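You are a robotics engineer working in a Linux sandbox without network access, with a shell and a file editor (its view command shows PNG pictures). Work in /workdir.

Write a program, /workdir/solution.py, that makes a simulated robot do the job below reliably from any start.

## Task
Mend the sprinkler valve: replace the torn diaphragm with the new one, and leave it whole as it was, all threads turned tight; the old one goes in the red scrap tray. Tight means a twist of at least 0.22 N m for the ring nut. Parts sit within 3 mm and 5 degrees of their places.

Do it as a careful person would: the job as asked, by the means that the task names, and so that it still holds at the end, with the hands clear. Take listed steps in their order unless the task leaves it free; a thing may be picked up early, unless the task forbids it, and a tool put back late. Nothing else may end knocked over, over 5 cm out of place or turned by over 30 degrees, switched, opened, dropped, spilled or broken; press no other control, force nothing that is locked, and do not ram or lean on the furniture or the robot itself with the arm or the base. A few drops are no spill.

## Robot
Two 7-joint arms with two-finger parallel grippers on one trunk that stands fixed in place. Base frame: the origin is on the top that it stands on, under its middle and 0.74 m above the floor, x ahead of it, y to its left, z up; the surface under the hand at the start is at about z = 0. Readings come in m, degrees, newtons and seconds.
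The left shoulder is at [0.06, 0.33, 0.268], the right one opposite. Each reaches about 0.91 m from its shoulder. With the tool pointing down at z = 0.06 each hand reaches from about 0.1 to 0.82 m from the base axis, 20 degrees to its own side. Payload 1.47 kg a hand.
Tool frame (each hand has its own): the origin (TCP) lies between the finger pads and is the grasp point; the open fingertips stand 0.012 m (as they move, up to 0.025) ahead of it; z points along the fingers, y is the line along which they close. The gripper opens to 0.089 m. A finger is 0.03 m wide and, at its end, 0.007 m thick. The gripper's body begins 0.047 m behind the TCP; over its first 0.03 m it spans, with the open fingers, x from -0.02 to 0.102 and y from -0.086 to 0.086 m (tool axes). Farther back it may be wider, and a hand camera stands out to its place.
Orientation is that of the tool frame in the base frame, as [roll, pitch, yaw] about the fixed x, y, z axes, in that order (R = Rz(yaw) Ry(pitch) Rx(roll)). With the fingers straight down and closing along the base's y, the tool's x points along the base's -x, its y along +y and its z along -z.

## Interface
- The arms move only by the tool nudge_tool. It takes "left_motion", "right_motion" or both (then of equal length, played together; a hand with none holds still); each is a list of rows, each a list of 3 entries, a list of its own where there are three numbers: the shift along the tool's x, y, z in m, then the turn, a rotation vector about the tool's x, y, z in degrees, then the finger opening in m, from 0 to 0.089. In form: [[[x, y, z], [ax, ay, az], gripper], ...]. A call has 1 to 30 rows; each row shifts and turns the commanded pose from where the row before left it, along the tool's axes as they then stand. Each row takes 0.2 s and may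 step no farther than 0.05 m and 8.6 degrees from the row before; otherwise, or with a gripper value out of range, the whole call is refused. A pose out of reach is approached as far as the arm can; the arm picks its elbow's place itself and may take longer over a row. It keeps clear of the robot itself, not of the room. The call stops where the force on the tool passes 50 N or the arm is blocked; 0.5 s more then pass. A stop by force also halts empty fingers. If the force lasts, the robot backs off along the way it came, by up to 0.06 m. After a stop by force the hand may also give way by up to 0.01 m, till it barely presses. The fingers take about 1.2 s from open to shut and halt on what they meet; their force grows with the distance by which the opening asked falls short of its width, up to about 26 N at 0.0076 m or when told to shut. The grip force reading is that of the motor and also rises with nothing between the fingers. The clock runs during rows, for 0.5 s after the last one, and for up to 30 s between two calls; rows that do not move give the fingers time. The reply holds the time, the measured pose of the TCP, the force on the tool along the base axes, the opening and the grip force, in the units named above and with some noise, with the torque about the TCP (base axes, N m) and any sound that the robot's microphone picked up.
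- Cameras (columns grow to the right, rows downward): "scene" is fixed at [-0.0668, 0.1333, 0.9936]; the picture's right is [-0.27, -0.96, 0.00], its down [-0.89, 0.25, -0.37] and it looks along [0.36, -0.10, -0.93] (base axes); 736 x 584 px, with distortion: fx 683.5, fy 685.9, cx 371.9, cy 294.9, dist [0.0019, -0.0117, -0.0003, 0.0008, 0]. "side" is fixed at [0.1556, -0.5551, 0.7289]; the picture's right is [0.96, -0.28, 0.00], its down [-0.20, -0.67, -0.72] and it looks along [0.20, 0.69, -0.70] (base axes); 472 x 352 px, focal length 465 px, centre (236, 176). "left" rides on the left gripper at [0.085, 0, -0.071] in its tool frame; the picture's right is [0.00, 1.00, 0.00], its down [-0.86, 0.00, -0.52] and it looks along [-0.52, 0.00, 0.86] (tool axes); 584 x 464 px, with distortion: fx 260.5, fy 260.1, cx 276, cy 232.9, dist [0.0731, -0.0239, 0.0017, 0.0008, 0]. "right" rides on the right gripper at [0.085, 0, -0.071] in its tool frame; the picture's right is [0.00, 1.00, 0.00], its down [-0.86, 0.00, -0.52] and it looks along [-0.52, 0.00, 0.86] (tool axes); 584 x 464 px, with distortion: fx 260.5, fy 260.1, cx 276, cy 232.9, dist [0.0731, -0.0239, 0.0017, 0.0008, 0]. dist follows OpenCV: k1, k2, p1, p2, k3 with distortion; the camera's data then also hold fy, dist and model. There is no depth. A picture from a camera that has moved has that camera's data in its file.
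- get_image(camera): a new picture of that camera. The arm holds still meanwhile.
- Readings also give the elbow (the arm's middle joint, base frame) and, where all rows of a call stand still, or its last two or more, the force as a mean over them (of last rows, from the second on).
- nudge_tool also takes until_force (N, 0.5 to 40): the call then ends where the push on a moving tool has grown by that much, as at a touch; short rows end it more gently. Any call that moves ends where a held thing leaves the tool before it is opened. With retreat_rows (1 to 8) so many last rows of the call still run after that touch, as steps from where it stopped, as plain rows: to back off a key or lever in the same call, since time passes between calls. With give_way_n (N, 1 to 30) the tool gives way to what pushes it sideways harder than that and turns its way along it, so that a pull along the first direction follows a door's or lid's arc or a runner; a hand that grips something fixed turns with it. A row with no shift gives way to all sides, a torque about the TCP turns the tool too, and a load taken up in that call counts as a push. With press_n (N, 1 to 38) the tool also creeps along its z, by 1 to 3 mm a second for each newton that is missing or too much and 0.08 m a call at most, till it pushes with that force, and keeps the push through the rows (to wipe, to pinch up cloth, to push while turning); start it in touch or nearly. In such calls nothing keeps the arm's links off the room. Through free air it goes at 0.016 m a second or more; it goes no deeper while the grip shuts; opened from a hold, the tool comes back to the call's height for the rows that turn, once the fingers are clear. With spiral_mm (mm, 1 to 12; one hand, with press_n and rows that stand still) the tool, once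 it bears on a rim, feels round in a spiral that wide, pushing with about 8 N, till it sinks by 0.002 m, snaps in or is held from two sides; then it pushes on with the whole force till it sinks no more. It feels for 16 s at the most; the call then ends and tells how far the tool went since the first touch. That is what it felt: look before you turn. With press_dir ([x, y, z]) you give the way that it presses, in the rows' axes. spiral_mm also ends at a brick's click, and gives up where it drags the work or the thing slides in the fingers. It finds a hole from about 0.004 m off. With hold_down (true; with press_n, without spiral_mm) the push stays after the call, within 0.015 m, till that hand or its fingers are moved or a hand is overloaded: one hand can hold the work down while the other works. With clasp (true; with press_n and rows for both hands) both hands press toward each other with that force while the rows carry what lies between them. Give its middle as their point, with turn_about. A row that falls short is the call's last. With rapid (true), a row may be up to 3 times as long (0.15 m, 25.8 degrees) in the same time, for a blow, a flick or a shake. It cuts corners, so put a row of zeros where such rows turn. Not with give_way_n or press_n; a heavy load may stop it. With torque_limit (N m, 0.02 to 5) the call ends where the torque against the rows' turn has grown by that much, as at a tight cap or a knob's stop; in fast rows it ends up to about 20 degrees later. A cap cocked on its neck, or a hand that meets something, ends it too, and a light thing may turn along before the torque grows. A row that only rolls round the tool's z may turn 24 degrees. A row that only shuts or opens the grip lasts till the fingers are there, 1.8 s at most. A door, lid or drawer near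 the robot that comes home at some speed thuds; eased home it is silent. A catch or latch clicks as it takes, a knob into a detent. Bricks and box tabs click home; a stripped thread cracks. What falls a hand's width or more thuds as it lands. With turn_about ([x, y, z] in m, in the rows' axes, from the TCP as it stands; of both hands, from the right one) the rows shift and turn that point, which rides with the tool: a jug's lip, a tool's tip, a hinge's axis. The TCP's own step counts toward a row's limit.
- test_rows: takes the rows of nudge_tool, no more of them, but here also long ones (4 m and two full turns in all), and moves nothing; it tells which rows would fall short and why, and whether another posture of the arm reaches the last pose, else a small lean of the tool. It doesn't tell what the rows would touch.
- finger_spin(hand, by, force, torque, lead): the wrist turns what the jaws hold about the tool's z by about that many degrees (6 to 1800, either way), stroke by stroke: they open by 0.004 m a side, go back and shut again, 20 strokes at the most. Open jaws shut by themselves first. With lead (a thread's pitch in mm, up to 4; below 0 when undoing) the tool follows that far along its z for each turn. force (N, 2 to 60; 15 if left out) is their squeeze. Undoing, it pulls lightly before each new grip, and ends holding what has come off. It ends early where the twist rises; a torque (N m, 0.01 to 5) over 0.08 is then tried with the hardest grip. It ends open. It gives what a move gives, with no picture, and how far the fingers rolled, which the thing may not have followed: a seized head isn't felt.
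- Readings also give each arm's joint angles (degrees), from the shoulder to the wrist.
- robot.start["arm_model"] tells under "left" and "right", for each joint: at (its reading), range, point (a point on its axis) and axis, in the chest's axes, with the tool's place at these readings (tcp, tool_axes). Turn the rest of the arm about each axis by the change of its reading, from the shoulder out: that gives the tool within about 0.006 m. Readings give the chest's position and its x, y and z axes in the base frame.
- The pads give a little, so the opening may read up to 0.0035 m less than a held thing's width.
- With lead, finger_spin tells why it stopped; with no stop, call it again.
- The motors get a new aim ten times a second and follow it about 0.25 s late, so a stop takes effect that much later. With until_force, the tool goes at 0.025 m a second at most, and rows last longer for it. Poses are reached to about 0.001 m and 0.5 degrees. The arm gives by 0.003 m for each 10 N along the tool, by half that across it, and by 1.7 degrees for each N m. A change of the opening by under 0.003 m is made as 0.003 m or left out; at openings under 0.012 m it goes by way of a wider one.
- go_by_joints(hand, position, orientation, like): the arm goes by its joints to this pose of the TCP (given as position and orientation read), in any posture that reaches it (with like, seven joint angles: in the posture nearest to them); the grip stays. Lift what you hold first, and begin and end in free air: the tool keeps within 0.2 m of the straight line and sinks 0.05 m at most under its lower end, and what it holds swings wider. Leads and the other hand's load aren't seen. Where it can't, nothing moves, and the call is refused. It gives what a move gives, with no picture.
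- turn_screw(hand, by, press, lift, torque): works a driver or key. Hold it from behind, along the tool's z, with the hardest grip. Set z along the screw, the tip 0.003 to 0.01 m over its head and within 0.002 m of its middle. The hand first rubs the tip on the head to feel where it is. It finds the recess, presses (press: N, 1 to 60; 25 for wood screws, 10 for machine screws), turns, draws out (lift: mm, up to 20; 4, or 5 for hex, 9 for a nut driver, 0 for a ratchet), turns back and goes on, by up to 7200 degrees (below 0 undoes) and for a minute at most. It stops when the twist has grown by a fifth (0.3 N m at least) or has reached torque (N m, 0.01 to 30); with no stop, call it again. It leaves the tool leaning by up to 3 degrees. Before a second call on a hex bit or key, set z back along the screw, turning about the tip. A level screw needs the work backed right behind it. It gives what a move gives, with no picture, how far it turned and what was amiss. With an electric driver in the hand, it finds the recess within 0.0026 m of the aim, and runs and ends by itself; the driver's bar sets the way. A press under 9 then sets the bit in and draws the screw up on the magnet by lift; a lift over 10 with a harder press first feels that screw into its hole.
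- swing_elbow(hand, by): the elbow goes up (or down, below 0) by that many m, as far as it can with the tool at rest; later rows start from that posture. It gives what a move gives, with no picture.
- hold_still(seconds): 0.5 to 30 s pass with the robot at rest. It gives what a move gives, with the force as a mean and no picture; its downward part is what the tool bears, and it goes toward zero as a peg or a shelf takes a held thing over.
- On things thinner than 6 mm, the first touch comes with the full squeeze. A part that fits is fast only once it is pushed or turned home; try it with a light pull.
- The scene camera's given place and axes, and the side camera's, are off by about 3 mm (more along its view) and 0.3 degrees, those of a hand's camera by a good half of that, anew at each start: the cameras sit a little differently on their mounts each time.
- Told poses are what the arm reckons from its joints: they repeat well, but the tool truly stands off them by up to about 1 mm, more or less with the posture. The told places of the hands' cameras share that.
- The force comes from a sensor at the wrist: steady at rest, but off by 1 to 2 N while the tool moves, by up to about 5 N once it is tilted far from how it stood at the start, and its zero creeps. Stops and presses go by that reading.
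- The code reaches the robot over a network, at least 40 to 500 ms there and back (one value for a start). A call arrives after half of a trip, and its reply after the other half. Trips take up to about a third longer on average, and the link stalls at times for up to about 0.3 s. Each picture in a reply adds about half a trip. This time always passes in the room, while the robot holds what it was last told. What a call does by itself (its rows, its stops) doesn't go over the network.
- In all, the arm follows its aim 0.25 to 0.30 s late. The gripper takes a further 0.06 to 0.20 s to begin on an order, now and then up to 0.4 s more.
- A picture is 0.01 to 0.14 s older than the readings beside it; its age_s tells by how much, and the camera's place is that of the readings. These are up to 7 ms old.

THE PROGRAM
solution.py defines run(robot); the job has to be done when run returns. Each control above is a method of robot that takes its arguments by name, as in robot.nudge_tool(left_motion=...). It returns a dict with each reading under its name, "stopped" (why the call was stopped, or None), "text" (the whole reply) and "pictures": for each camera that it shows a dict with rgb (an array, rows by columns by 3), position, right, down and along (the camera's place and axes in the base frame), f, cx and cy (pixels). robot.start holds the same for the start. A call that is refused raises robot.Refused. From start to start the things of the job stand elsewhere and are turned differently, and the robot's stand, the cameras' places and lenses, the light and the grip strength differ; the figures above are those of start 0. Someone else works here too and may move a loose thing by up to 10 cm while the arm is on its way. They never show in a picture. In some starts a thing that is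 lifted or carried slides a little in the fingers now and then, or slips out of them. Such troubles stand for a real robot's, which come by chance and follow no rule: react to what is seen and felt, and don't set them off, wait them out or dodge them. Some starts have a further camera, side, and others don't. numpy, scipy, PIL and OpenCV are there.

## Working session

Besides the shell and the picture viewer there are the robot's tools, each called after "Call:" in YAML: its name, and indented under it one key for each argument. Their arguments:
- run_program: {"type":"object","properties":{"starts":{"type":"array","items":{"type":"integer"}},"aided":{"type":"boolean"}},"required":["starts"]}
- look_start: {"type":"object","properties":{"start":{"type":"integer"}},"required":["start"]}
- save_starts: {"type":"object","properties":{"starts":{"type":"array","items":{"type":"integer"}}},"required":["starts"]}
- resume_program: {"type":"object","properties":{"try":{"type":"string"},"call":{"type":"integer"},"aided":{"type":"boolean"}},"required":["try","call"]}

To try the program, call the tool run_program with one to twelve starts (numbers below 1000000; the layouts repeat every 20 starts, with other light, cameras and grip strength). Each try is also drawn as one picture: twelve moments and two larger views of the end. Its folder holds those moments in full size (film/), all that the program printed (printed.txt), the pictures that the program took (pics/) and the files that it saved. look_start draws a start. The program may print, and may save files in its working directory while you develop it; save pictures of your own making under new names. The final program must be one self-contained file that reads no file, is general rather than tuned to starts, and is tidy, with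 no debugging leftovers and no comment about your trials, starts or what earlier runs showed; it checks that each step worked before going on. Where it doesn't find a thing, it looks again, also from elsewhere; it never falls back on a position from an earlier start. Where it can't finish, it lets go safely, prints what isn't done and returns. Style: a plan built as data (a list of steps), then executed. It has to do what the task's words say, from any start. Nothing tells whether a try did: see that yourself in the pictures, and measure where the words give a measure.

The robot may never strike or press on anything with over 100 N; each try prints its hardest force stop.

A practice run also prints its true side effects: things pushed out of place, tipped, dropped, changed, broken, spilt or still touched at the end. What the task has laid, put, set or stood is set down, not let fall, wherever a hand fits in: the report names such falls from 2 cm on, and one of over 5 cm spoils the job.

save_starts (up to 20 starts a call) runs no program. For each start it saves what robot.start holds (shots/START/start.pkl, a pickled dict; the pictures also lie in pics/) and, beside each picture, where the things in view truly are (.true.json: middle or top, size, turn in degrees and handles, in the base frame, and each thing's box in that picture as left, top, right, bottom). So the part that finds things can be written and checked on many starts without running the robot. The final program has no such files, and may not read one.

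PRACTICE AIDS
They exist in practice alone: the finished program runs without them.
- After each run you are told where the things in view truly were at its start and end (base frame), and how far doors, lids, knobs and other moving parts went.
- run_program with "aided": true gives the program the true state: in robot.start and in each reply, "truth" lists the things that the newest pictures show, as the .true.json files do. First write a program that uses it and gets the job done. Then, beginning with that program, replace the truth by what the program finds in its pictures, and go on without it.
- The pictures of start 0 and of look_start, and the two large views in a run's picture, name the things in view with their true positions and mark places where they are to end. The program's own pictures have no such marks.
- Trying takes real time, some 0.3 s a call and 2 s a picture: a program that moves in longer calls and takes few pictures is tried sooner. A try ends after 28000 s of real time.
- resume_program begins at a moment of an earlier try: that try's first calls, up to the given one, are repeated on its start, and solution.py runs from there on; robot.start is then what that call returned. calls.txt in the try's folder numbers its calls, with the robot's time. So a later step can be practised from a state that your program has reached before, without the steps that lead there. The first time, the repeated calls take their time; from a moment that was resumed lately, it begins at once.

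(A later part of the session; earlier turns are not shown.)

```bash
cd /workdir && ls && cat build.sh
```

```text
__pycache__
aided1.py
base.py
build.sh
cam.py
crop.py
drive.tmpl
drive12.py
drive125.py
e19.py
e20.py
e21.py
e22.py
e23.py
e24.py
e25.py
e26.py
e27.py
e28.py
e29.py
e30.py
e31.py
e32.py
e33.py
ed.py
ex1.py
inject.py
inject2.py
inject3.py
lg.py
mend.py
mont.py
old_mend_016.py
old_mend_017.py
old_mend_018.py
old_mend_019.py
old_mend_020.py
old_mend_021.py
old_mend_023.py
old_mend_028.py
old_mend_029.py
old_mend_030.py
old_mend_033.py
old_mend_041.py
pc.py
pics
rp.py
runs
shim.py
shots
solution.py
start0
t1.py
t10.py
t11.py
t12.py
t13.py
t14.py
t15.py
t16.py
t17.py
t18.py
t2.py
t20.py
t3.py
t4.py
t5.py
t6.py
t7.py
t8.py
t9.py
tmp
tr.py
ts.sh
tt.sh
vis.py
cat /workdir/mend.py /workdir/shim.py $1 > /workdir/solution.py && python3 -m py_compile /workdir/solution.py && echo built
```

```bash
cd /workdir && sed -n 1,420p mend.py
```

```text
"""Mend the sprinkler valve: swap the torn diaphragm for the new one and close the valve tight.

Things are found by matching the outlines of simple solids to the colours in the pictures.
The valve's axis is then felt with the fingers, which also calibrates the hand's camera.
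Lengths are in metres and angles in degrees.
"""
import contextlib
import itertools
import math
from dataclasses import dataclass, field, replace
from typing import NamedTuple

import cv2
import numpy as np
from scipy.spatial.transform import Rotation

PLAN = [
    ("survey", None),
    ("centre_on_valve", None),
    ("unscrew", "ring nut"),
    ("set_aside", "ring nut"),
    ("set_aside", "bonnet"),
    ("set_aside", "spring"),
    ("scrap", "torn diaphragm"),
    ("insert", "new diaphragm"),
    ("insert", "spring"),
    ("insert", "bonnet"),
    ("screw_on", "ring nut"),
    ("withdraw", None),
]
RESTS_ON = {"spring": "new diaphragm", "bonnet": "spring", "ring nut": "bonnet"}
ATTEMPTS = 16

UP = np.array([0.0, 0.0, 1.0])
FLAT = np.array([1.0, 1.0, 0.0])
PITCH = 0.003
MOST_TURNING = 2200                 # over twice what the nut's thread takes
TIGHT = 0.4                         # N m, well over the 0.22 that is asked
NUT_TIGHT_AT = 0.072                # height of the nut's foot when it is home
TRAY_FLOOR = 0.004
STROKES = [(-112, 112), (-135, 45), (-45, 135), (-125, 25), (-25, 125), (-70, 70), (-125, -15), (15, 125)]
RIGHTING_LEANS = (-55.0, 35.0)      # a lying part is taken at the first lean and stood up at the second
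SHOULDERS = {"left": np.array([0.06, 0.33, 0.0]), "right": np.array([0.06, -0.33, 0.0])}
SHOULDER_HEIGHT = 0.268


class Retry(Exception):
    """The step did not work and is to be begun again."""


class Stuck(Retry):
    """An arm has been held up."""

    def __init__(self, hand):
        super().__init__("the arm did not get where it was sent")
        self.hand = hand


class GiveUp(Exception):
    """The job cannot be finished."""


# ---------------------------------------------------------------------------------------------
# Shapes: lists of (material, corners of a convex solid), from the foot upward.

def turn(axis, degrees):
    return Rotation.from_euler(axis, degrees, degrees=True).as_matrix()


def azimuth(direction):
    return math.degrees(math.atan2(direction[1], direction[0]))


def nearest_turn(angle, near):
    """The same angle, give or take whole turns, that lies nearest to another."""
    return near + (angle - near + 180) % 360 - 180


def drum(radius, low, high, top_radius=None):
    a = np.linspace(0, 2 * np.pi, 32, endpoint=False)
    return np.vstack([np.column_stack([r * np.cos(a), r * np.sin(a), np.full_like(a, z)])
                      for r, z in ((radius, low), (top_radius or radius, high))])


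def pipe(radius, half_length):
    return drum(radius, -half_length, half_length)[:, [0, 2, 1]] + 0.037 * UP


def box(xs, ys, zs):
    return np.array([[x, y, z] for x in xs for y in ys for z in zs])


def posed(shape, place, axes=np.eye(3)):
    return [(material, corners @ axes.T + place) for material, corners in shape]


def corners_of(shape):
    return np.vstack([corners for _, corners in shape])


def diaphragm(disc, stem):
    return [(disc, drum(0.019, 0.0005, 0.004)), (stem, drum(0.0048, 0.004, 0.0245))]


BODY = [("board", box((-0.045, 0.045), (-0.14, 0.14), (0.0, 0.012))), ("white", pipe(0.0155, 0.13)),
        ("dark", pipe(0.018, 0.05)), ("dark", drum(0.0245, 0.025, 0.081))]
FITTINGS = [("any", pipe(0.02, 0.138))] + [("any", box((-0.043, 0.043), (0.1 * end, 0.138 * end), (0.0, 0.015)))
                                           for end in (-1, 1)]
NUT = [("grey", drum(0.029, 0.001, 0.0172)), ("hole", drum(0.016, 0.0152, 0.0152))]
BONNET = [("green", drum(0.0235, 0.006, 0.009)), ("green", drum(0.016, 0.009, 0.026)),
          ("green", drum(0.016, 0.026, 0.032, 0.0115)), ("dark", drum(0.0115, 0.032, 0.0595))]
SPRING = [("coil", drum(0.008, -0.0005, 0.0245))]
TRAY = [("red", np.vstack([drum(0.011, 0.0, 0.024) + at for at in box((-0.048, 0.048), (-0.038, 0.038), (0,))]))]
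VALVE_TOP = posed(NUT[:1], NUT_TIGHT_AT * UP) + posed(BONNET[1:], 0.075 * UP)
ROBOT = [("any", corners) for corners in
         [drum(0.052, 0.0, 0.06), box((-0.06, 0.067), (-0.026, 0.026), (0.08, 0.115)),
          box((-0.09, 0.015), (-0.03, 0.03), (0.1, 0.25))]
         + [drum(r, 0.0, h) + at for r, h in ((0.064, 0.02), (0.05, 0.25)) for at in SHOULDERS.values()]]


def fingertip(opening):
    """How far the fingertips stand ahead of the TCP."""
    return 0.012 + 0.013 * math.sqrt(max(0.0, 1 - (opening / 0.089) ** 2))


def fingers(opening):
    tip, half = fingertip(opening), opening / 2
    shape = []
    for side in (-1, 1):
        end = box((-0.015, 0.015), (side * half, side * (half + 0.007)), (tip,))
        knuckle = box((-0.015, 0.015), (side * half, side * (half + 0.02)), (tip - 0.04,))
        root = box((-0.018, 0.018), (side * 0.01, side * (0.055 + 0.7 * half)), (-0.047,))
        shape += [("any", np.vstack([end, knuckle])), ("any", np.vstack([knuckle, root]))]
    return shape


def gripper_points(opening):
    """Points that fill the gripper, in the tool's axes."""
    linkage = [box((-0.022, 0.022), (0.0, side * (0.068 + 0.2 * opening)), (-0.08, -0.045)) for side in (-1, 1)]
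    housing = box((-0.038, 0.038), (-0.052, 0.052), (-0.15, -0.075))
    camera = box((0.022, 0.105), (-0.02, 0.02), (-0.1, -0.053))
    blend = np.linspace([1, 0], [0, 1], 6)
    weights = np.kron(np.kron(blend, blend), blend)
    return np.vstack([weights @ corners for corners in [*linkage, housing, camera, *(c for _, c in fingers(opening))]])


class Grip(NamedTuple):
    tips: float                 # how far up a part's axis the fingertips come
    width: float                # the part's width there
    opening: float              # how wide the fingers open around it


@dataclass(eq=False)
class Thing:
    shape: list
    colour: str                 # the material by which it is spotted
    grips: tuple = ()           # for a part of the valve: when it stands, when it lies and, if that differs, endwise
    tilts: tuple = ()           # of its axis, in the ways in which it can lie
    seat: float = 0.0           # height of its foot when it is put into the valve
    seated: bool = False
    place: np.ndarray = None    # its foot, as last known
    axes: np.ndarray = field(default_factory=lambda: np.eye(3))
    heading: float = None       # the hand's heading when it was set down
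    lost: bool = True
    fallen: bool = False        # it may lie any way up, or rest on something
    endwise: bool = False       # it lies where the fingers do not fit at its sides
    misses: list = field(default_factory=list)      # where it seemed to be, but could not be taken
    refusals: int = 0           # how often it did not sink into its seat

    @property
    def lying(self):
        return bool(self.axes[2, 2] < 0.5)

    @property
    def grip(self):
        return self.grips[-1 if self.lying and self.endwise else self.lying]

    @property
    def play(self):
        """How far it can slide down in the fingers and still be held."""
        return corners_of(self.shape)[:, 2].max() + 0.004 - self.grips[0].tips

    def solids(self):
        return posed(self.shape, self.place, self.axes)

    def middle(self):
        return corners_of(self.solids()).mean(axis=0) * FLAT

    def stances(self):
        """The ways in which it may rest on the table, as (height of its foot, axes)."""
        if not self.grips:
            return [(0.0, turn("z", angle)) for angle in range(0, 180, 15)]
        stances = [(0.0, np.eye(3) if self.lying else self.axes)]
        for tilt in self.tilts if self.fallen else ():
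            height = -np.min(corners_of(self.shape) @ turn("y", tilt)[2])
            angles = range(0, 360, 20) if tilt < 180 else (0,)
            stances += [(height, turn("z", angle) @ turn("y", tilt)) for angle in angles]
        return stances


def job_things():
    stem, rim = Grip(0.014, 0.0084, 0.026), Grip(0.006, 0.039, 0.058)
    nut = Grip(0.0045, 0.0587, 0.075), Grip(0.014, 0.0587, 0.078)
    bonnet = Grip(0.0385, 0.024, 0.042), Grip(0.052, 0.024, 0.05), Grip(0.028, 0.05, 0.085)
    spring = Grip(0.0105, 0.0158, 0.032), Grip(0.016, 0.0158, 0.04), Grip(0.012, 0.0158, 0.046)
    return {
        "valve": Thing(BODY + VALVE_TOP, "green"),
        "tray": Thing(TRAY, "red"),
        "ring nut": Thing(NUT, "grey", nut, tilts=(90, 180), seat=0.080, seated=True),
        "bonnet": Thing(BONNET, "green", bonnet, tilts=(103,), seat=0.075, seated=True),
        "spring": Thing(SPRING, "coil", spring, tilts=(90,), seat=0.074, seated=True),
        "torn diaphragm": Thing(diaphragm("worn", "any"), "worn", (stem, rim), tilts=(125,), seat=0.070, seated=True),
        "new diaphragm": Thing(diaphragm("blue", "white"), "blue", (stem, rim), tilts=(125,), seat=0.070),
    }


# ---------------------------------------------------------------------------------------------
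# Seeing

def ramp(value, zero, one):
    return np.clip((value - zero) / (one - zero), 0.0, 1.0)


def blur(image, sigma):
    return cv2.GaussianBlur(image, (0, 0), sigma)


def window(image, low, high):
    """The part of an image between two pixel corners, zero outside it."""
    shift = np.float32([[1, 0, -low[0]], [0, 1, -low[1]]])
    return cv2.warpAffine(image, shift, tuple(map(int, high - low)), flags=cv2.INTER_NEAREST)


def materials(rgb, seen):
    """How much each pixel looks like each material, judged against the colour of the table's wood."""
    log = np.log(blur(np.float32(rgb), 0.7) + 6)
    tone = np.dstack([log[..., 0] - log[..., 1], log[..., 2] - log[..., 1], log.mean(axis=2)])
    sample = tone[::4, ::4][seen[::4, ::4] > 0]
    wood = np.array([0.09, -0.3, 0.0])
    for width in (0.1, 0.06, 0.04, 0.03, 0.03):
        weight = np.exp(-np.sum((sample - wood)[:, :2] ** 2, axis=1) / (2 * width ** 2)) + 1e-12
        wood = weight @ sample / weight.sum()
    red, blue, light = np.moveaxis(tone - np.float32(wood), 2, 0)
    cool, green = blue - red, -blue - red
    looks = {"blue": ramp(cool, 0.45, 1.1), "green": ramp(green, 0.05, 0.45), "red": ramp(red, 0.25, 0.65)}
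    plain = 1 - np.maximum.reduce(list(looks.values()))
    pale = ramp(cool, 0.05, 0.22) * plain
    ground = blur(cv2.morphologyEx(blur(cool, 1.5), cv2.MORPH_OPEN, np.ones((41, 41))), 3)
    looks.update(board=ramp(-cool, 0.05, 0.18) * plain,
                 white=pale * ramp(light, -0.25, 0.15),
                 dark=np.maximum(pale * ramp(light, 0.15, -0.15), plain * ramp(light, -0.6, -1.0)),
                 grey=ramp(cool, 0.03, 0.3) * plain * ramp(light, 0.3, 0.05),
                 worn=ramp(cool, 0.03, 0.18) * plain,
                 coil=ramp(cool - ground, 0.03, 0.15) * plain,
                 wood=ramp(abs(cool), 0.14, 0.08) * ramp(abs(green), 0.14, 0.08) * ramp(light, -1.0, -0.7))
    looks["ground"] = np.maximum.reduce([looks["wood"], looks["board"], looks["red"]])
    return looks


class View:
    """One picture with its camera. `shift` corrects the camera's told place."""

    def __init__(self, picture, shift=0.0, gripper=None):
        self.eye = np.array(picture["position"]) + shift
        self.axes = np.array([picture["right"], picture["down"], picture["along"]])
        self.focal = np.array([picture["f"], picture.get("fy", picture["f"])])
        self.centre = np.array([picture["cx"], picture["cy"]])
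        self.dist = picture.get("dist", np.zeros(5))
        self.size = np.array(picture["rgb"].shape[1::-1])
        self.clear = np.ones(self.size[::-1], np.float32)
        if gripper:
            self.clear[int(0.9 * self.size[1]):] = 0
            self.clear *= 1 - self.covered(gripper)
        self.seen = self.clear
        self.looks = materials(picture["rgb"], self.clear)

    def project(self, points):
        local = (points - self.eye) @ self.axes.T
        flat = np.clip(local[..., :2] / np.maximum(local[..., 2:], 1e-3), -3.0, 3.0)
        x, y = flat[..., 0], flat[..., 1]
        k1, k2, p1, p2, k3 = self.dist
        rr = np.minimum(x * x + y * y, 2.2)
        scale = 1 + rr * (k1 + rr * (k2 + rr * k3))
        bent = [x * scale + 2 * p1 * x * y + p2 * (rr + 2 * x * x), y * scale + 2 * p2 * x * y + p1 * (rr + 2 * y * y)]
        return np.stack(bent, axis=-1) * self.focal + self.centre

    def covered(self, solids):
        mask = np.zeros(self.size[::-1], np.uint8)
        for _, corners in solids:
            if np.all((corners - self.eye) @ self.axes[2] > 0):
                cv2.fillConvexPoly(mask, cv2.convexHull(np.int32(self.project(corners))), 1)
        return cv2.dilate(mask, np.ones((5, 5)))

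    def ignore(self, solids):
        self.seen = self.clear * (1 - self.covered(solids))

    def sample(self, material, points):
        """How much the picture looks like the material at these points; zero where they are not seen."""
        image = np.float32(self.seen * self.looks.get(material, 1.0))
        pixels = np.float32(self.project(points)).reshape(len(points), -1, 2)
        return cv2.remap(image, pixels, None, cv2.INTER_LINEAR).reshape(points.shape[:-1])

    def share(self, material, place, radius):
        """The share of a circle, as far as it is seen, that shows the material."""
        circle = drum(radius, 0.0, 0.0) + place
        return self.sample(material, circle).sum() / max(self.sample("any", circle).sum(), 8.0)

    def match(self, solids, reach, edge):
        """Slide the solids' outlines over the picture. Gives the best level shift and its quality, 0 to 1."""
        middle = corners_of(solids).mean(axis=0)
        pixel = self.project(middle)
        if np.any(pixel < 0) or np.any(pixel > self.size) or np.linalg.norm(middle - self.eye) < 0.07:
            return np.zeros(3), 0.0
        per_metre = (self.project(middle + 0.001 * np.eye(3)[:2]) - pixel).T / 0.001
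        scale = np.abs(per_metre).sum(axis=1).max()
        sigma, slack = max(1.2, edge * scale), int(reach * scale) + 2
        pixels = self.project(corners_of(solids))
        low, high = np.int32(pixels.min(axis=0) - 3 * sigma), np.int32(pixels.max(axis=0) + 3 * sigma)
        names = sorted({material for material, _ in solids})
        canvas = np.zeros(3 * (high - low)[::-1], np.uint8)
        to_eye = self.eye - middle
        for material, corners in sorted(solids, key=lambda solid: (solid[0] == "hole", solid[1].mean(axis=0) @ to_eye)):
            hull = cv2.convexHull(np.int32(16 * (3 * (self.project(corners) - low) + 1)))
            cv2.fillConvexPoly(canvas, hull, names.index(material) + 1, shift=4)
        seen, around = window(self.seen, low, high), window(self.seen, low - slack, high + slack)
        response, whole, shown = 0.0, 1e-9, 0.0
        for label, material in enumerate(names, 1):
            if material in self.looks:
                mask = cv2.resize(np.float32(canvas == label), seen.shape[::-1], interpolation=cv2.INTER_AREA)
                mask = blur(mask, 0.8)
                kernel = mask - blur(mask, sigma)
                whole, shown = whole + np.sum(kernel * mask), shown + np.sum(kernel * mask * seen)
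                area = window(self.looks[material], low - slack, high + slack) * around
                response = response + cv2.matchTemplate(area, kernel * seen, cv2.TM_CCORR)
        row, column = np.unravel_index(np.argmax(response[1:-1, 1:-1]), (2 * slack - 1,) * 2)
        peak = response[row:row + 3, column:column + 3]
        fine = [np.clip((c - a) / max(2 * (2 * b - a - c), 1e-9), -1, 1) for a, b, c in (peak[1], peak[:, 1])]
        shift = np.linalg.solve(per_metre, np.array([column, row]) + 1 - slack + fine)
        return np.append(shift, 0.0), float(peak[1, 1] / max(shown, 0.5 * whole))

    def fit(self, shape, place, axes=np.eye(3), reach=0.008):
        """The best match near a place, as (quality, place, axes)."""
        for reach, edge in ((reach, 0.003), (0.002, 0.0015)):
            shift, quality = self.match(posed(shape, place, axes), reach, edge)
            place = place + shift
        return quality, place, axes

    def search(self, thing, zone):
        """The good matches for a thing, as (quality, place, axes), in a zone (a mask over the table's grid)."""
        coloured = corners_of([solid for solid in thing.shape if solid[0] == thing.colour])
        hits = GRID[zone & (self.sample(thing.colour, GRID + (coloured[:, 2].mean() + 0.005) * UP) > 0.45)]
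        rough = []
        for seed in np.unique(np.round(hits / 0.025), axis=0) * 0.025:
            for height, axes in thing.stances():
                place = seed - axes @ coloured.mean(axis=0) * FLAT + height * UP
                shift, quality = self.match(posed(thing.shape, place, axes), 0.018, 0.004)
                rough.append((quality, place + shift, axes))
        found = []
        for quality, place, axes in sorted(rough, key=lambda match: -match[0]):
            rivals = [other[1] for other in found if abs(other[2][2, 2] - axes[2, 2]) < 0.5]
            if quality > 0.25 and sum(np.linalg.norm(place - other) < 0.02 for other in rivals) <= bool(place[2]):
                best = self.fit(thing.shape, place, axes)
                for angle in (8, -8, 4, -4, 2, -2) if place[2] or not thing.grips else ():
                    other = self.fit(thing.shape, best[1], turn("z", angle) @ best[2])
                    best = other if other[0] > best[0] else best
                found.append(best)
        return found


# ---------------------------------------------------------------------------------------------
# The table as a map

CELL = 0.004
GRID = np.moveaxis(np.mgrid[-0.12:0.759:CELL, -0.62:0.619:CELL, 0:1], 0, -1)[:, :, 0]


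def cell(points):
    index = np.clip(np.round((points[..., :2] - GRID[0, 0, :2]) / CELL), 0, np.array(GRID.shape[:2]) - 1).astype(int)
    return index[..., 0], index[..., 1]


def disc(radius):
    return cv2.getStructuringElement(cv2.MORPH_ELLIPSE, (2 * round(radius / CELL) + 1,) * 2)


def depth_inside(mask):
    return cv2.distanceTransform(np.uint8(mask), cv2.DIST_L2, 5) * CELL


def distance_from(place):
    return np.linalg.norm((GRID - place) * FLAT, axis=2)


def relief(solids):
    heights = np.zeros(GRID.shape[:2], np.float32)
    for _, corners in sorted(solids, key=lambda solid: solid[1][:, 2].max()):
        outline = cv2.convexHull(np.int32(np.column_stack(cell(corners)[::-1])))
        cv2.fillConvexPoly(heights, outline, float(corners[:, 2].max()) + 0.002)
    return heights


def lowest(heights, points, pose):
    """The lowest height of the TCP, over the pose's place, at which points in the tool's axes clear the heights."""
    offsets = points @ pose.axes().T
    return float(np.max(heights[cell(offsets + pose.place)] - offsets[:, 2]))


class Table:
    """Where the table has been seen bare. The rest counts as tall and steep, like the leaflet on its stand."""

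    def __init__(self):
        self.bare = np.zeros(GRID.shape[:2], bool)
        self.top = self.bare

    def add(self, view, solids):
        view.ignore([])
        wood = (view.sample("wood", GRID) > 0.9) & (distance_from(view.eye) < 1.5 * view.eye[2])
        self.bare |= cv2.morphologyEx(np.uint8(wood), cv2.MORPH_OPEN, disc(0.02)) > 0
        self.bare |= cv2.dilate(relief(solids), disc(0.012)) > 0
        joined = cv2.morphologyEx(np.uint8(self.bare), cv2.MORPH_CLOSE, disc(0.008))
```

```bash
cd /workdir && sed -n 420,860p mend.py
```

```text
        joined = cv2.morphologyEx(np.uint8(self.bare), cv2.MORPH_CLOSE, disc(0.008))
        joined = cv2.morphologyEx(joined, cv2.MORPH_OPEN, disc(0.008))
        _, labels = cv2.connectedComponents(joined)
        self.top = labels == 1 + np.argmax(np.append(np.bincount(labels.ravel())[1:], 0))

    def heights(self, solids, margin):
        unknown = np.minimum(2.7 * depth_inside(np.repeat(~self.top, 3, axis=1))[:, 1::3], 0.275)
        return cv2.dilate(np.maximum(unknown, relief(solids)), disc(margin))


# ---------------------------------------------------------------------------------------------
# Moving

class Pose(NamedTuple):
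    """A pose of the TCP. The heading is the way to the hand's camera; with no lean the fingers point down."""
    place: np.ndarray
    heading: float
    lean: float = 0.0

    def axes(self):
        return turn("z", self.heading) @ turn("y", self.lean) @ np.diag([1.0, -1.0, -1.0])

    def wrist(self):
        return self.place - 0.247 * self.axes()[:, 2]

    def at(self, height):
        return self._replace(place=self.place * FLAT + height * UP)

    def raised(self, rise):
        return self._replace(place=self.place + rise * UP)

    def eased(self):
        """Without a steep lean. That is made and unmade on the spot, or the wrist may flip over on the way."""
        return self._replace(lean=0.0) if self.lean == RIGHTING_LEANS[0] else self

    def apart(self, other):
        """The way to another pose, with the turn counted as a length."""
        return np.linalg.norm(other.place - self.place) + 0.0005 * abs(other.heading - self.heading)


def between(start, end, step, swing):
    count = max(1, math.ceil(np.linalg.norm(end.place - start.place) / step),
                math.ceil((abs(end.heading - start.heading) + abs(end.lean - start.lean)) / swing))
    return [Pose(*(a + (b - a) * i / count for a, b in zip(start, end))) for i in range(1, count + 1)]


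def through(start, route, step, swing):
    return [pose for a, b in zip([start] + route, route) for pose in between(a, b, step, swing)]


def hug(path, floors):
    """Give the poses of a level path the least heights that clear the floors and change by ramps."""
    run = np.cumsum([0] + [a.apart(b) for a, b in zip(path, path[1:])])
    heights = np.max(np.array(floors) - 2 * abs(run[:, None] - run), axis=1)
    return [pose.at(height) for pose, height in zip(path, heights)]


class Hand:
    """One arm. It keeps track of the commanded pose, since the rows are steps from there."""

    def __init__(self, robot, name):
        self.robot, self.name = robot, name
        self.side = 1 if name == "left" else -1
        self.camera_shift = np.zeros(3)
        self.load = None            # the thing in the fingers
        self.load_width = None
        self.load_foot = None       # its foot and its axes, in the tool's axes
        self.load_axes = None
        self.trail = []             # the poses by which it came through free air
        self.read(robot.start)
        self.opening = min(self.width, 0.089)
        self.pose = self.aim_axes = None
        twist = self.side * robot.start[name + "_joint angles"][6]
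        self.find_aim([Pose(self.place, self.outward(self.place) + twist)])

    def read(self, reply):
        self.place = np.array(reply[self.name + "_position"])
        self.axes = Rotation.from_euler("xyz", reply[self.name + "_orientation"], degrees=True).as_matrix()
        self.width = reply[self.name + "_grip_width"]
        self.force = np.array(reply[self.name + "_wrist_force"])
        return reply

    def find_aim(self, path, within=0.003):
        """After a move that ended early: the commanded pose is where the hand stands on its path, or off it."""
        def here(pose):
            return Pose(self.place, nearest_turn(azimuth(self.axes[:, 1]) + 90, pose.heading), pose.lean)

        nearest = min(path, key=lambda pose: pose.apart(here(pose)))
        if np.linalg.norm(nearest.place - self.place) < within and abs(here(nearest).heading - nearest.heading) < 1.5:
            self.pose, self.aim_axes = nearest, nearest.axes()
        else:
            self.pose, self.aim_axes = here(nearest), self.axes

    def outward(self, place):
        """The heading at a place that leaves the wrist's last joint in the middle of its range."""
        return azimuth(place - SHOULDERS[self.name])

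    def at_ease(self, pose):
        """Whether the arm is neither folded up nor stretched out at a pose."""
        return 0.27 < np.linalg.norm(pose.wrist() - SHOULDERS[self.name] - SHOULDER_HEIGHT * UP) < 0.66

    def headings(self, place, liked=None, step=15):
        """The headings that the wrist allows at a place, in steps from the one that is liked, the nearest first."""
        outward, liked = self.outward(place), self.pose.heading if liked is None else liked
        allowed = [liked + angle for angle in range(-720, 721, step) if abs(liked + angle - outward) < 166]
        return sorted(allowed, key=lambda heading: abs(heading - liked) + 360 * (abs(heading - outward) > 140))

    def rows(self, poses):
        rows, place, axes = [], self.pose.place, self.aim_axes
        for pose in poses:
            spin = Rotation.from_matrix(axes.T @ pose.axes()).as_rotvec(degrees=True)
            rows.append([(axes.T @ (pose.place - place)).tolist(), spin.tolist(), self.opening])
            place, axes = pose.place, pose.axes()
        return {self.name + "_motion": rows}

    def reaches(self, route):
        return "every row is in reach" in self.robot.test_rows(**self.rows(through(self.pose, route, 1.0, 120)))["text"]

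    def follow(self, route, step=0.035, swing=8.0, slack=0.008, **limits):
        """Move through the poses, to within the slack. Tells whether one of the limits ended the move."""
        poses = through(self.pose, route, step, swing)
        for first in range(0, len(poses), 30):
            start, part = self.pose, poses[first:first + 30]
            stopped = self.read(self.robot.nudge_tool(**self.rows(part), **limits))["stopped"]
            self.pose, self.aim_axes = part[-1], part[-1].axes()
            miss = Rotation.from_matrix(self.axes @ self.aim_axes.T).as_rotvec()
            short = max(np.linalg.norm(self.place - self.pose.place), 0.08 * np.linalg.norm(miss))
            if stopped or short > 0.008:
                self.find_aim([start] + through(start, part, 0.0005, 1.0))
            self.check_load()
            if stopped and limits:
                return True
            if stopped or short > slack:
                raise Stuck(self)
        if short <= 0.008 and (self.load or self.opening):
            self.pose = self.pose._replace(place=self.pose.place + 0.35 * (self.place - self.pose.place))
            self.aim_axes = Rotation.from_rotvec(0.35 * miss).as_matrix() @ self.aim_axes
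        return False

    def travel(self, route):
        try:
            self.follow(route, step=0.03)
        finally:
            self.trail += route[:1 + np.argmin([self.pose.apart(pose) for pose in route])]

    def back_out(self):
        """Go back a stretch of the way by which the hand came."""
        way, self.trail = self.trail[:-8:-1], self.trail[:-6]
        if way:
            self.follow(way, step=0.005, swing=4.0, until_force=6)

    def roll_to(self, goal):
        """Shift to a pose nearby, then roll to its heading with the fingers open."""
        if self.follow([goal._replace(heading=self.pose.heading), goal], step=0.004, swing=22.0, torque_limit=1.0):
            raise Retry("the fingers met something")

    def lower(self, goal, beyond=0.03):
        """Go gently down onto a pose, or beyond it, until something bears. Gives how far above the pose that was."""
        for _ in range(2):
            near = goal.at(min(self.pose.place[2], goal.place[2] + 0.014))
            descent = through(self.pose, [goal.at(self.pose.place[2]), near], 0.005, 8.0)
            self.follow(descent + between(near, goal.raised(-beyond), 0.002, 8.0), until_force=4)
            gap = self.place[2] - goal.place[2]
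            if gap < 0.002:
                break
        return gap

    def feel_in(self):
        """Feel round in a spiral with the load bearing. Tells whether it sank in or is held from the sides."""
        reply = self.read(self.robot.nudge_tool(**self.rows([self.pose] * 2), press_n=8, spiral_mm=4))
        self.find_aim([self.pose], within=0.0)
        self.check_load()
        return "sank and bears again" in reply["text"]

    def set_opening(self, opening):
        if opening != self.opening or not opening:
            self.opening = opening
            self.read(self.robot.nudge_tool(**{self.name + "_motion": [[[0, 0, 0], [0, 0, 0], opening]]}))

    def grip(self, part):
        """Shut the fingers. Tells whether they hold the part.
        A fallen one may be askew and so wider; off the valve, where nothing else is near, any width will do."""
        self.set_opening(0.0)
        excess = self.width - part.grip.width
        return abs(excess) < 0.003 or part.fallen and (excess > 0 or not part.seated and self.width > 0.005)

    def take_up(self, part):
        """Note how a gripped part sits in the fingers."""
        self.load, self.load_width, part.seated = part, self.width, False
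        self.load_foot = self.axes.T @ (part.place - self.place) * [1, part.fallen, 1]
        self.load_axes = self.pose.axes().T @ part.axes

    def load_pose(self):
        return self.place + self.axes @ self.load_foot, self.pose.axes() @ self.load_axes

    def upright_lean(self):
        """The lean at which the load stands upright."""
        return round(azimuth(-self.load_axes[[2, 0], 2]))

    def check_load(self):
        if self.load and abs(self.width - self.load_width) > 0.003:
            self.set_opening(0.0)
            self.load.fallen, self.load_width = True, self.width
            if self.width < 0.002:
                part, self.load = self.load, None
                part.place, part.axes, part.lost = self.load_pose()[0] * FLAT, np.eye(3), True
                raise Retry("it slipped out of the fingers")

    def points(self, opening):
        """Points on the gripper and on what it holds, in the tool's axes."""
        if not self.load:
            return gripper_points(opening)
        load = corners_of(posed(self.load.shape, self.load_foot, self.load_axes))
        return np.vstack([gripper_points(self.width), gripper_points(opening), load, self.load_foot])

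    def arm_points(self, pose):
        """Points under the wrist and the forearm at a pose, in the tool's axes."""
        wrist = pose.wrist() - pose.place
        to_shoulder = SHOULDERS[self.name] + SHOULDER_HEIGHT * UP - pose.wrist()
        span = np.linalg.norm(to_shoulder)
        elbow = wrist + 0.55 * to_shoulder + math.sqrt(max(0.0, 0.33 ** 2 - span ** 2 / 4)) * UP
        points = [drum(0.05, -0.03, -0.03) + at for at in np.linspace(0.45 * wrist, wrist, 4)]
        points += [drum(0.09, -0.06, -0.06) + at for at in np.linspace(wrist, elbow, 8)]
        return np.vstack(points) @ pose.axes()

    def view(self):
        picture = self.robot.get_image(camera=self.name)["pictures"][self.name]
        gripper = posed(fingers(self.width), self.place, self.axes)
        if self.load:
            gripper += posed(self.load.shape, *self.load_pose())
        return View(picture, self.axes @ self.camera_shift, gripper)


# ---------------------------------------------------------------------------------------------
# The job

class Job:
    def __init__(self, robot):
        self.robot = robot
        self.things = job_things()
        self.valve, self.tray, self.nut = (self.things[name] for name in ("valve", "tray", "ring nut"))
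        self.under = {self.things[upper]: self.things[lower] for upper, lower in RESTS_ON.items()}
        self.table = Table()
        self.hands = [Hand(robot, name) for name in SHOULDERS]
        self.main = self.hand = self.hands[0]
        self.strokes = itertools.cycle(STROKES)
        self.stroke = None          # the headings between which the main hand turns the nut
        self.goal = None            # the pose that was last made for
        self.shunned = []           # goals on the way to which the arm got stuck

    # What stands where

    def solids(self, without=None):
        known = [thing for thing in self.things.values() if not thing.lost and thing is not without
                 and thing is not self.hand.load]
        return [solid for thing in known for solid in thing.solids()]

    def heights(self, margin, without=None):
        return self.table.heights(ROBOT + self.solids(without), margin)

    def put_valve_at(self, place):
        self.valve.shape, self.valve.place = BODY + FITTINGS, place
        for part in self.things.values():
            if part.seated:
                part.place, part.lost = place + (NUT_TIGHT_AT if part is self.nut else part.seat) * UP, False

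    def spot(self, thing, view):
        """Find a thing on the table in a picture, and note its place."""
        others = ROBOT + self.solids(without=thing)
        view.ignore([solid for solid in others if not (thing.fallen and solid[0] in ("board", "red"))])
        known, expected = thing.place is not None, thing.axes[:, 2]
        origin = thing.middle() if known else np.array([0.25, 0.0, 0.0])
        zone = self.table.top & (distance_from(origin) < 0.35) if known else distance_from(origin) < 0.5
        best = 0.0
        for quality, place, axes in view.search(thing, zone):
            match = replace(thing, place=place, axes=axes)
            middle = match.middle()
            radius = np.linalg.norm(corners_of(match.solids()) * FLAT - middle, axis=1).max() + 0.012
            ground = view.share("ground" if thing.fallen else "wood", middle, radius)
            doubt = known * (np.linalg.norm(middle - origin) / 0.2) ** 2 + 0.1 * (axes[:, 2] @ expected < -0.5)
            doubt += sum(np.linalg.norm(middle - miss) < 0.015 for miss in thing.misses)
            score = quality * (1 + ground) / (1 + doubt)
            if quality > 0.45 and ground > (0.6 if thing.colour == "coil" else 0.25) and score > best:
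                best, thing.place, thing.axes = score, place, axes
        thing.lost = not best
        self.table.add(view, ROBOT + self.solids())
        return not thing.lost

    def scene(self):
        return View(self.robot.get_image(camera="scene")["pictures"]["scene"])

    def views_around(self, place):
        """Pictures of a place and its surroundings, from more and more viewpoints."""
        hand = self.hand
        for away, angle in ((0.0, 0), (0.0, 120), (0.0, 240), (0.12, 0), (0.12, 120), (0.12, 240)):
            over = place * FLAT + turn("z", angle) @ [away, 0, 0] + (0.24 + away) * UP
            liked = nearest_turn(hand.pose.heading + bool(angle) * 120, hand.outward(over))
            if self.approach([Pose(over, heading) for heading in hand.headings(over, liked)[:4]], 0.0, 0.089):
                yield hand.view()
        self.rest(hand)
        yield self.scene()

    def seek(self, thing):
        """Look for a thing on the table. What fell near the valve is first expected in its seat, and felt for."""
        fall, *misses = [np.linalg.norm((place - self.valve.place) * FLAT) for place in (thing.place, *thing.misses)]
        if thing.fallen and fall < 0.1 and min(misses, default=1.0) > 0.005:
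            thing.place, thing.axes = self.valve.place + thing.seat * UP, np.eye(3)
            thing.seated, thing.lost = True, False
        elif not any(self.spot(thing, view) for view in self.views_around(thing.place)):
            raise GiveUp("it is nowhere to be seen")

    # Getting there

    def rest(self, hand):
        place = np.array([0.28, 0.5 * hand.side, 0.4])
        twist = np.clip(hand.pose.heading - hand.outward(hand.pose.place), -90, 90)
        if hand.place[2] < 0.3:
            hand.follow([hand.pose.at(0.33)], slack=0.03)
        hand.trail = []
        hand.follow([hand.pose.eased(), Pose(place, hand.outward(place) + twist)], slack=0.08)

    def use(self, hand):
        if hand is not self.hand:
            self.rest(self.hand)
            self.hand = hand

    def with_room(self, goals, opening, without=None, barely=False):
        """Those poses at which gripper and arm fit: first the roomy ones, from which the camera sees the work.
        To fit barely, the gripper needs no margin, and may come down on what is low and sturdy."""
        if not goals:
            return []
        points = gripper_points(opening)
        sight = np.linspace([0.015, 0.0, 0.022], [0.085, 0.0, -0.071], 12)
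        solids = self.solids(without)
        room, roomy = self.table.heights(solids, 0.0), self.heights(0.016, without)
        if barely:
            tight = self.table.heights([solid for solid in solids if solid[0] not in ("board", "red", "grey")], 0.0)
        else:
            tight = self.heights(0.004, without)
        fitting = [goal for goal in goals if goal.place[2] >= lowest(tight, points, goal)
                   and goal.place[2] >= lowest(room, self.hand.arm_points(goal), goal)
                   and all(goal.lean != other.lean or goal.apart(other) > 0.02 for other in self.shunned)]
        return sorted(fitting, key=lambda goal: lowest(roomy, np.vstack([points, sight]), goal) > goal.place[2])

    def ways(self, goal, hover, opening):
        """Paths over all obstacles to above a goal. With a load, those that keep low over open table come first."""
        hand, start = self.hand, self.hand.pose
        heights = np.maximum(self.table.heights(self.solids(), 0.012), 0.01 if hand.load else 0.045)
        points = hand.points(opening)
        middle = (start.place + goal.place) / 2
        corners = [np.array([max(middle[0], 0.26), middle[1], 0.0])]
        if hand.load:
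            across = self.valve.axes[:, np.argmax(abs(self.valve.axes[0]))]
            corners += [self.valve.place + side * 0.085 * across for side in (-1, 1)]
        paths, first, last = [], start.eased(), goal.eased()
        for via in [[]] + [[end._replace(place=corner)] for corner in corners for end in (first, last)]:
            route = [pose.at(start.place[2]) for pose in (first, *via, last, goal)]
            path = [start] + through(start, route, 0.013, 4.0)
            floors = [lowest(heights, points, pose) + 0.019 for pose in path]
            above = goal.at(max(floors[-1], goal.place[2] + hover))
            paths.append(hug(path, [max(floors[0], start.place[2]), *floors[1:-1], above.place[2]]) + [above])
        if hand.load:
            clutter, depth = 0.02 + blur(np.sqrt(self.heights(0.0)), 0.04 / CELL), points[:, 2].max()
            paths.sort(key=lambda path: sum(clutter[cell(pose.place)] * (pose.place[2] - depth) for pose in path))
        return paths[:4 if hand.load else 3]

    def approach(self, goals, hover, opening):
        """Travel to above the first goal that the arm can reach, and give that goal."""
        hand = self.hand
        for goal in goals:
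            for *path, above in self.ways(goal, hover, opening):
                if hand.reaches(path[::math.ceil(len(path) / 20)] + [path[-1], goal]):
                    if not hand.load:
                        hand.opening = opening
                    self.goal = goal
                    hand.travel([path[0]] + path[:-1:2] + [path[-1], above, above])
                    return goal
        return None

    def grip_pose(self, part, heading, lean=0.0, offset=0.0):
        forward, _, down = Pose(0, heading, lean).axes().T
        dip = 0.015 * abs(forward[2])
        tips = part.place + part.grip.tips * part.axes[:, 2]
        if part.lying:
            tips = tips * FLAT + (0.003 + dip + np.min(corners_of(part.solids())[:, 2])) * UP
        else:
            tips += max(0.0, 0.003 + dip - part.grip.tips) * UP
        return Pose(tips + offset * forward * FLAT - fingertip(part.grip.width) * down, heading, lean)

    def put_pose(self, place, heading):
        """The pose that sets the load down at a place: upright, unless the hand would have to lean too far."""
        hand = self.hand
        righting = hand.pose.lean in RIGHTING_LEANS
        pose = Pose(0, heading, min(hand.upright_lean(), RIGHTING_LEANS[1]) if righting else hand.pose.lean)
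        depth = np.min(hand.points(hand.width) @ pose.axes()[2])
        return pose._replace(place=place - pose.axes() @ hand.load_foot * FLAT - (depth - 0.0002) * UP)

    # Taking and putting

    def take(self, part):
        """Get a part into the fingers and lift it a little."""
        if self.hand.load is part:
            return
        if part.lost:
            self.seek(part)
        seated = part.seated
        goal = self.reach_into_valve(part) if seated else self.reach_for(part)
        hand = self.hand
        if hand.grip(part):
            hand.take_up(part)
            if not hand.follow([hand.pose.raised(0.015)], step=0.005, until_force=12 if part.fallen else 40):
                return
            hand.load = None
            if seated and part is self.nut:     # it has caught on its thread
                part.seated = True
                self.unscrew(part)
                return
        part.misses.append(part.middle())
        part.seated, part.lost, part.fallen = False, True, True
        self.shunned.append(goal)
        hand.set_opening(part.grip.opening)
        hand.follow([hand.pose.raised(0.05)], step=0.01)
        raise Retry("the fingers did not get hold of it")

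    def feel_down(self, goal):
        """Lower the open fingers to a pose. Tells whether they met something, and then stops just above that."""
        hand = self.hand
        blocked = hand.follow([goal.at(hand.pose.place[2]), goal], step=0.004, until_force=5)
        if blocked:
            hand.follow([hand.pose.raised(0.003)])
        return blocked

    def valve_headings(self, liked):
        """The headings to try over the valve, where there is room for those of the stroke."""
        return np.clip(liked, *self.stroke), np.mean(self.stroke), *self.stroke

    def reach_into_valve(self, part):
        self.use(self.main)
        hand = self.hand
        goals = [self.grip_pose(part, heading) for heading in self.valve_headings(hand.pose.heading)]
        goal = self.approach(goals, 0.02, part.grip.opening)
```

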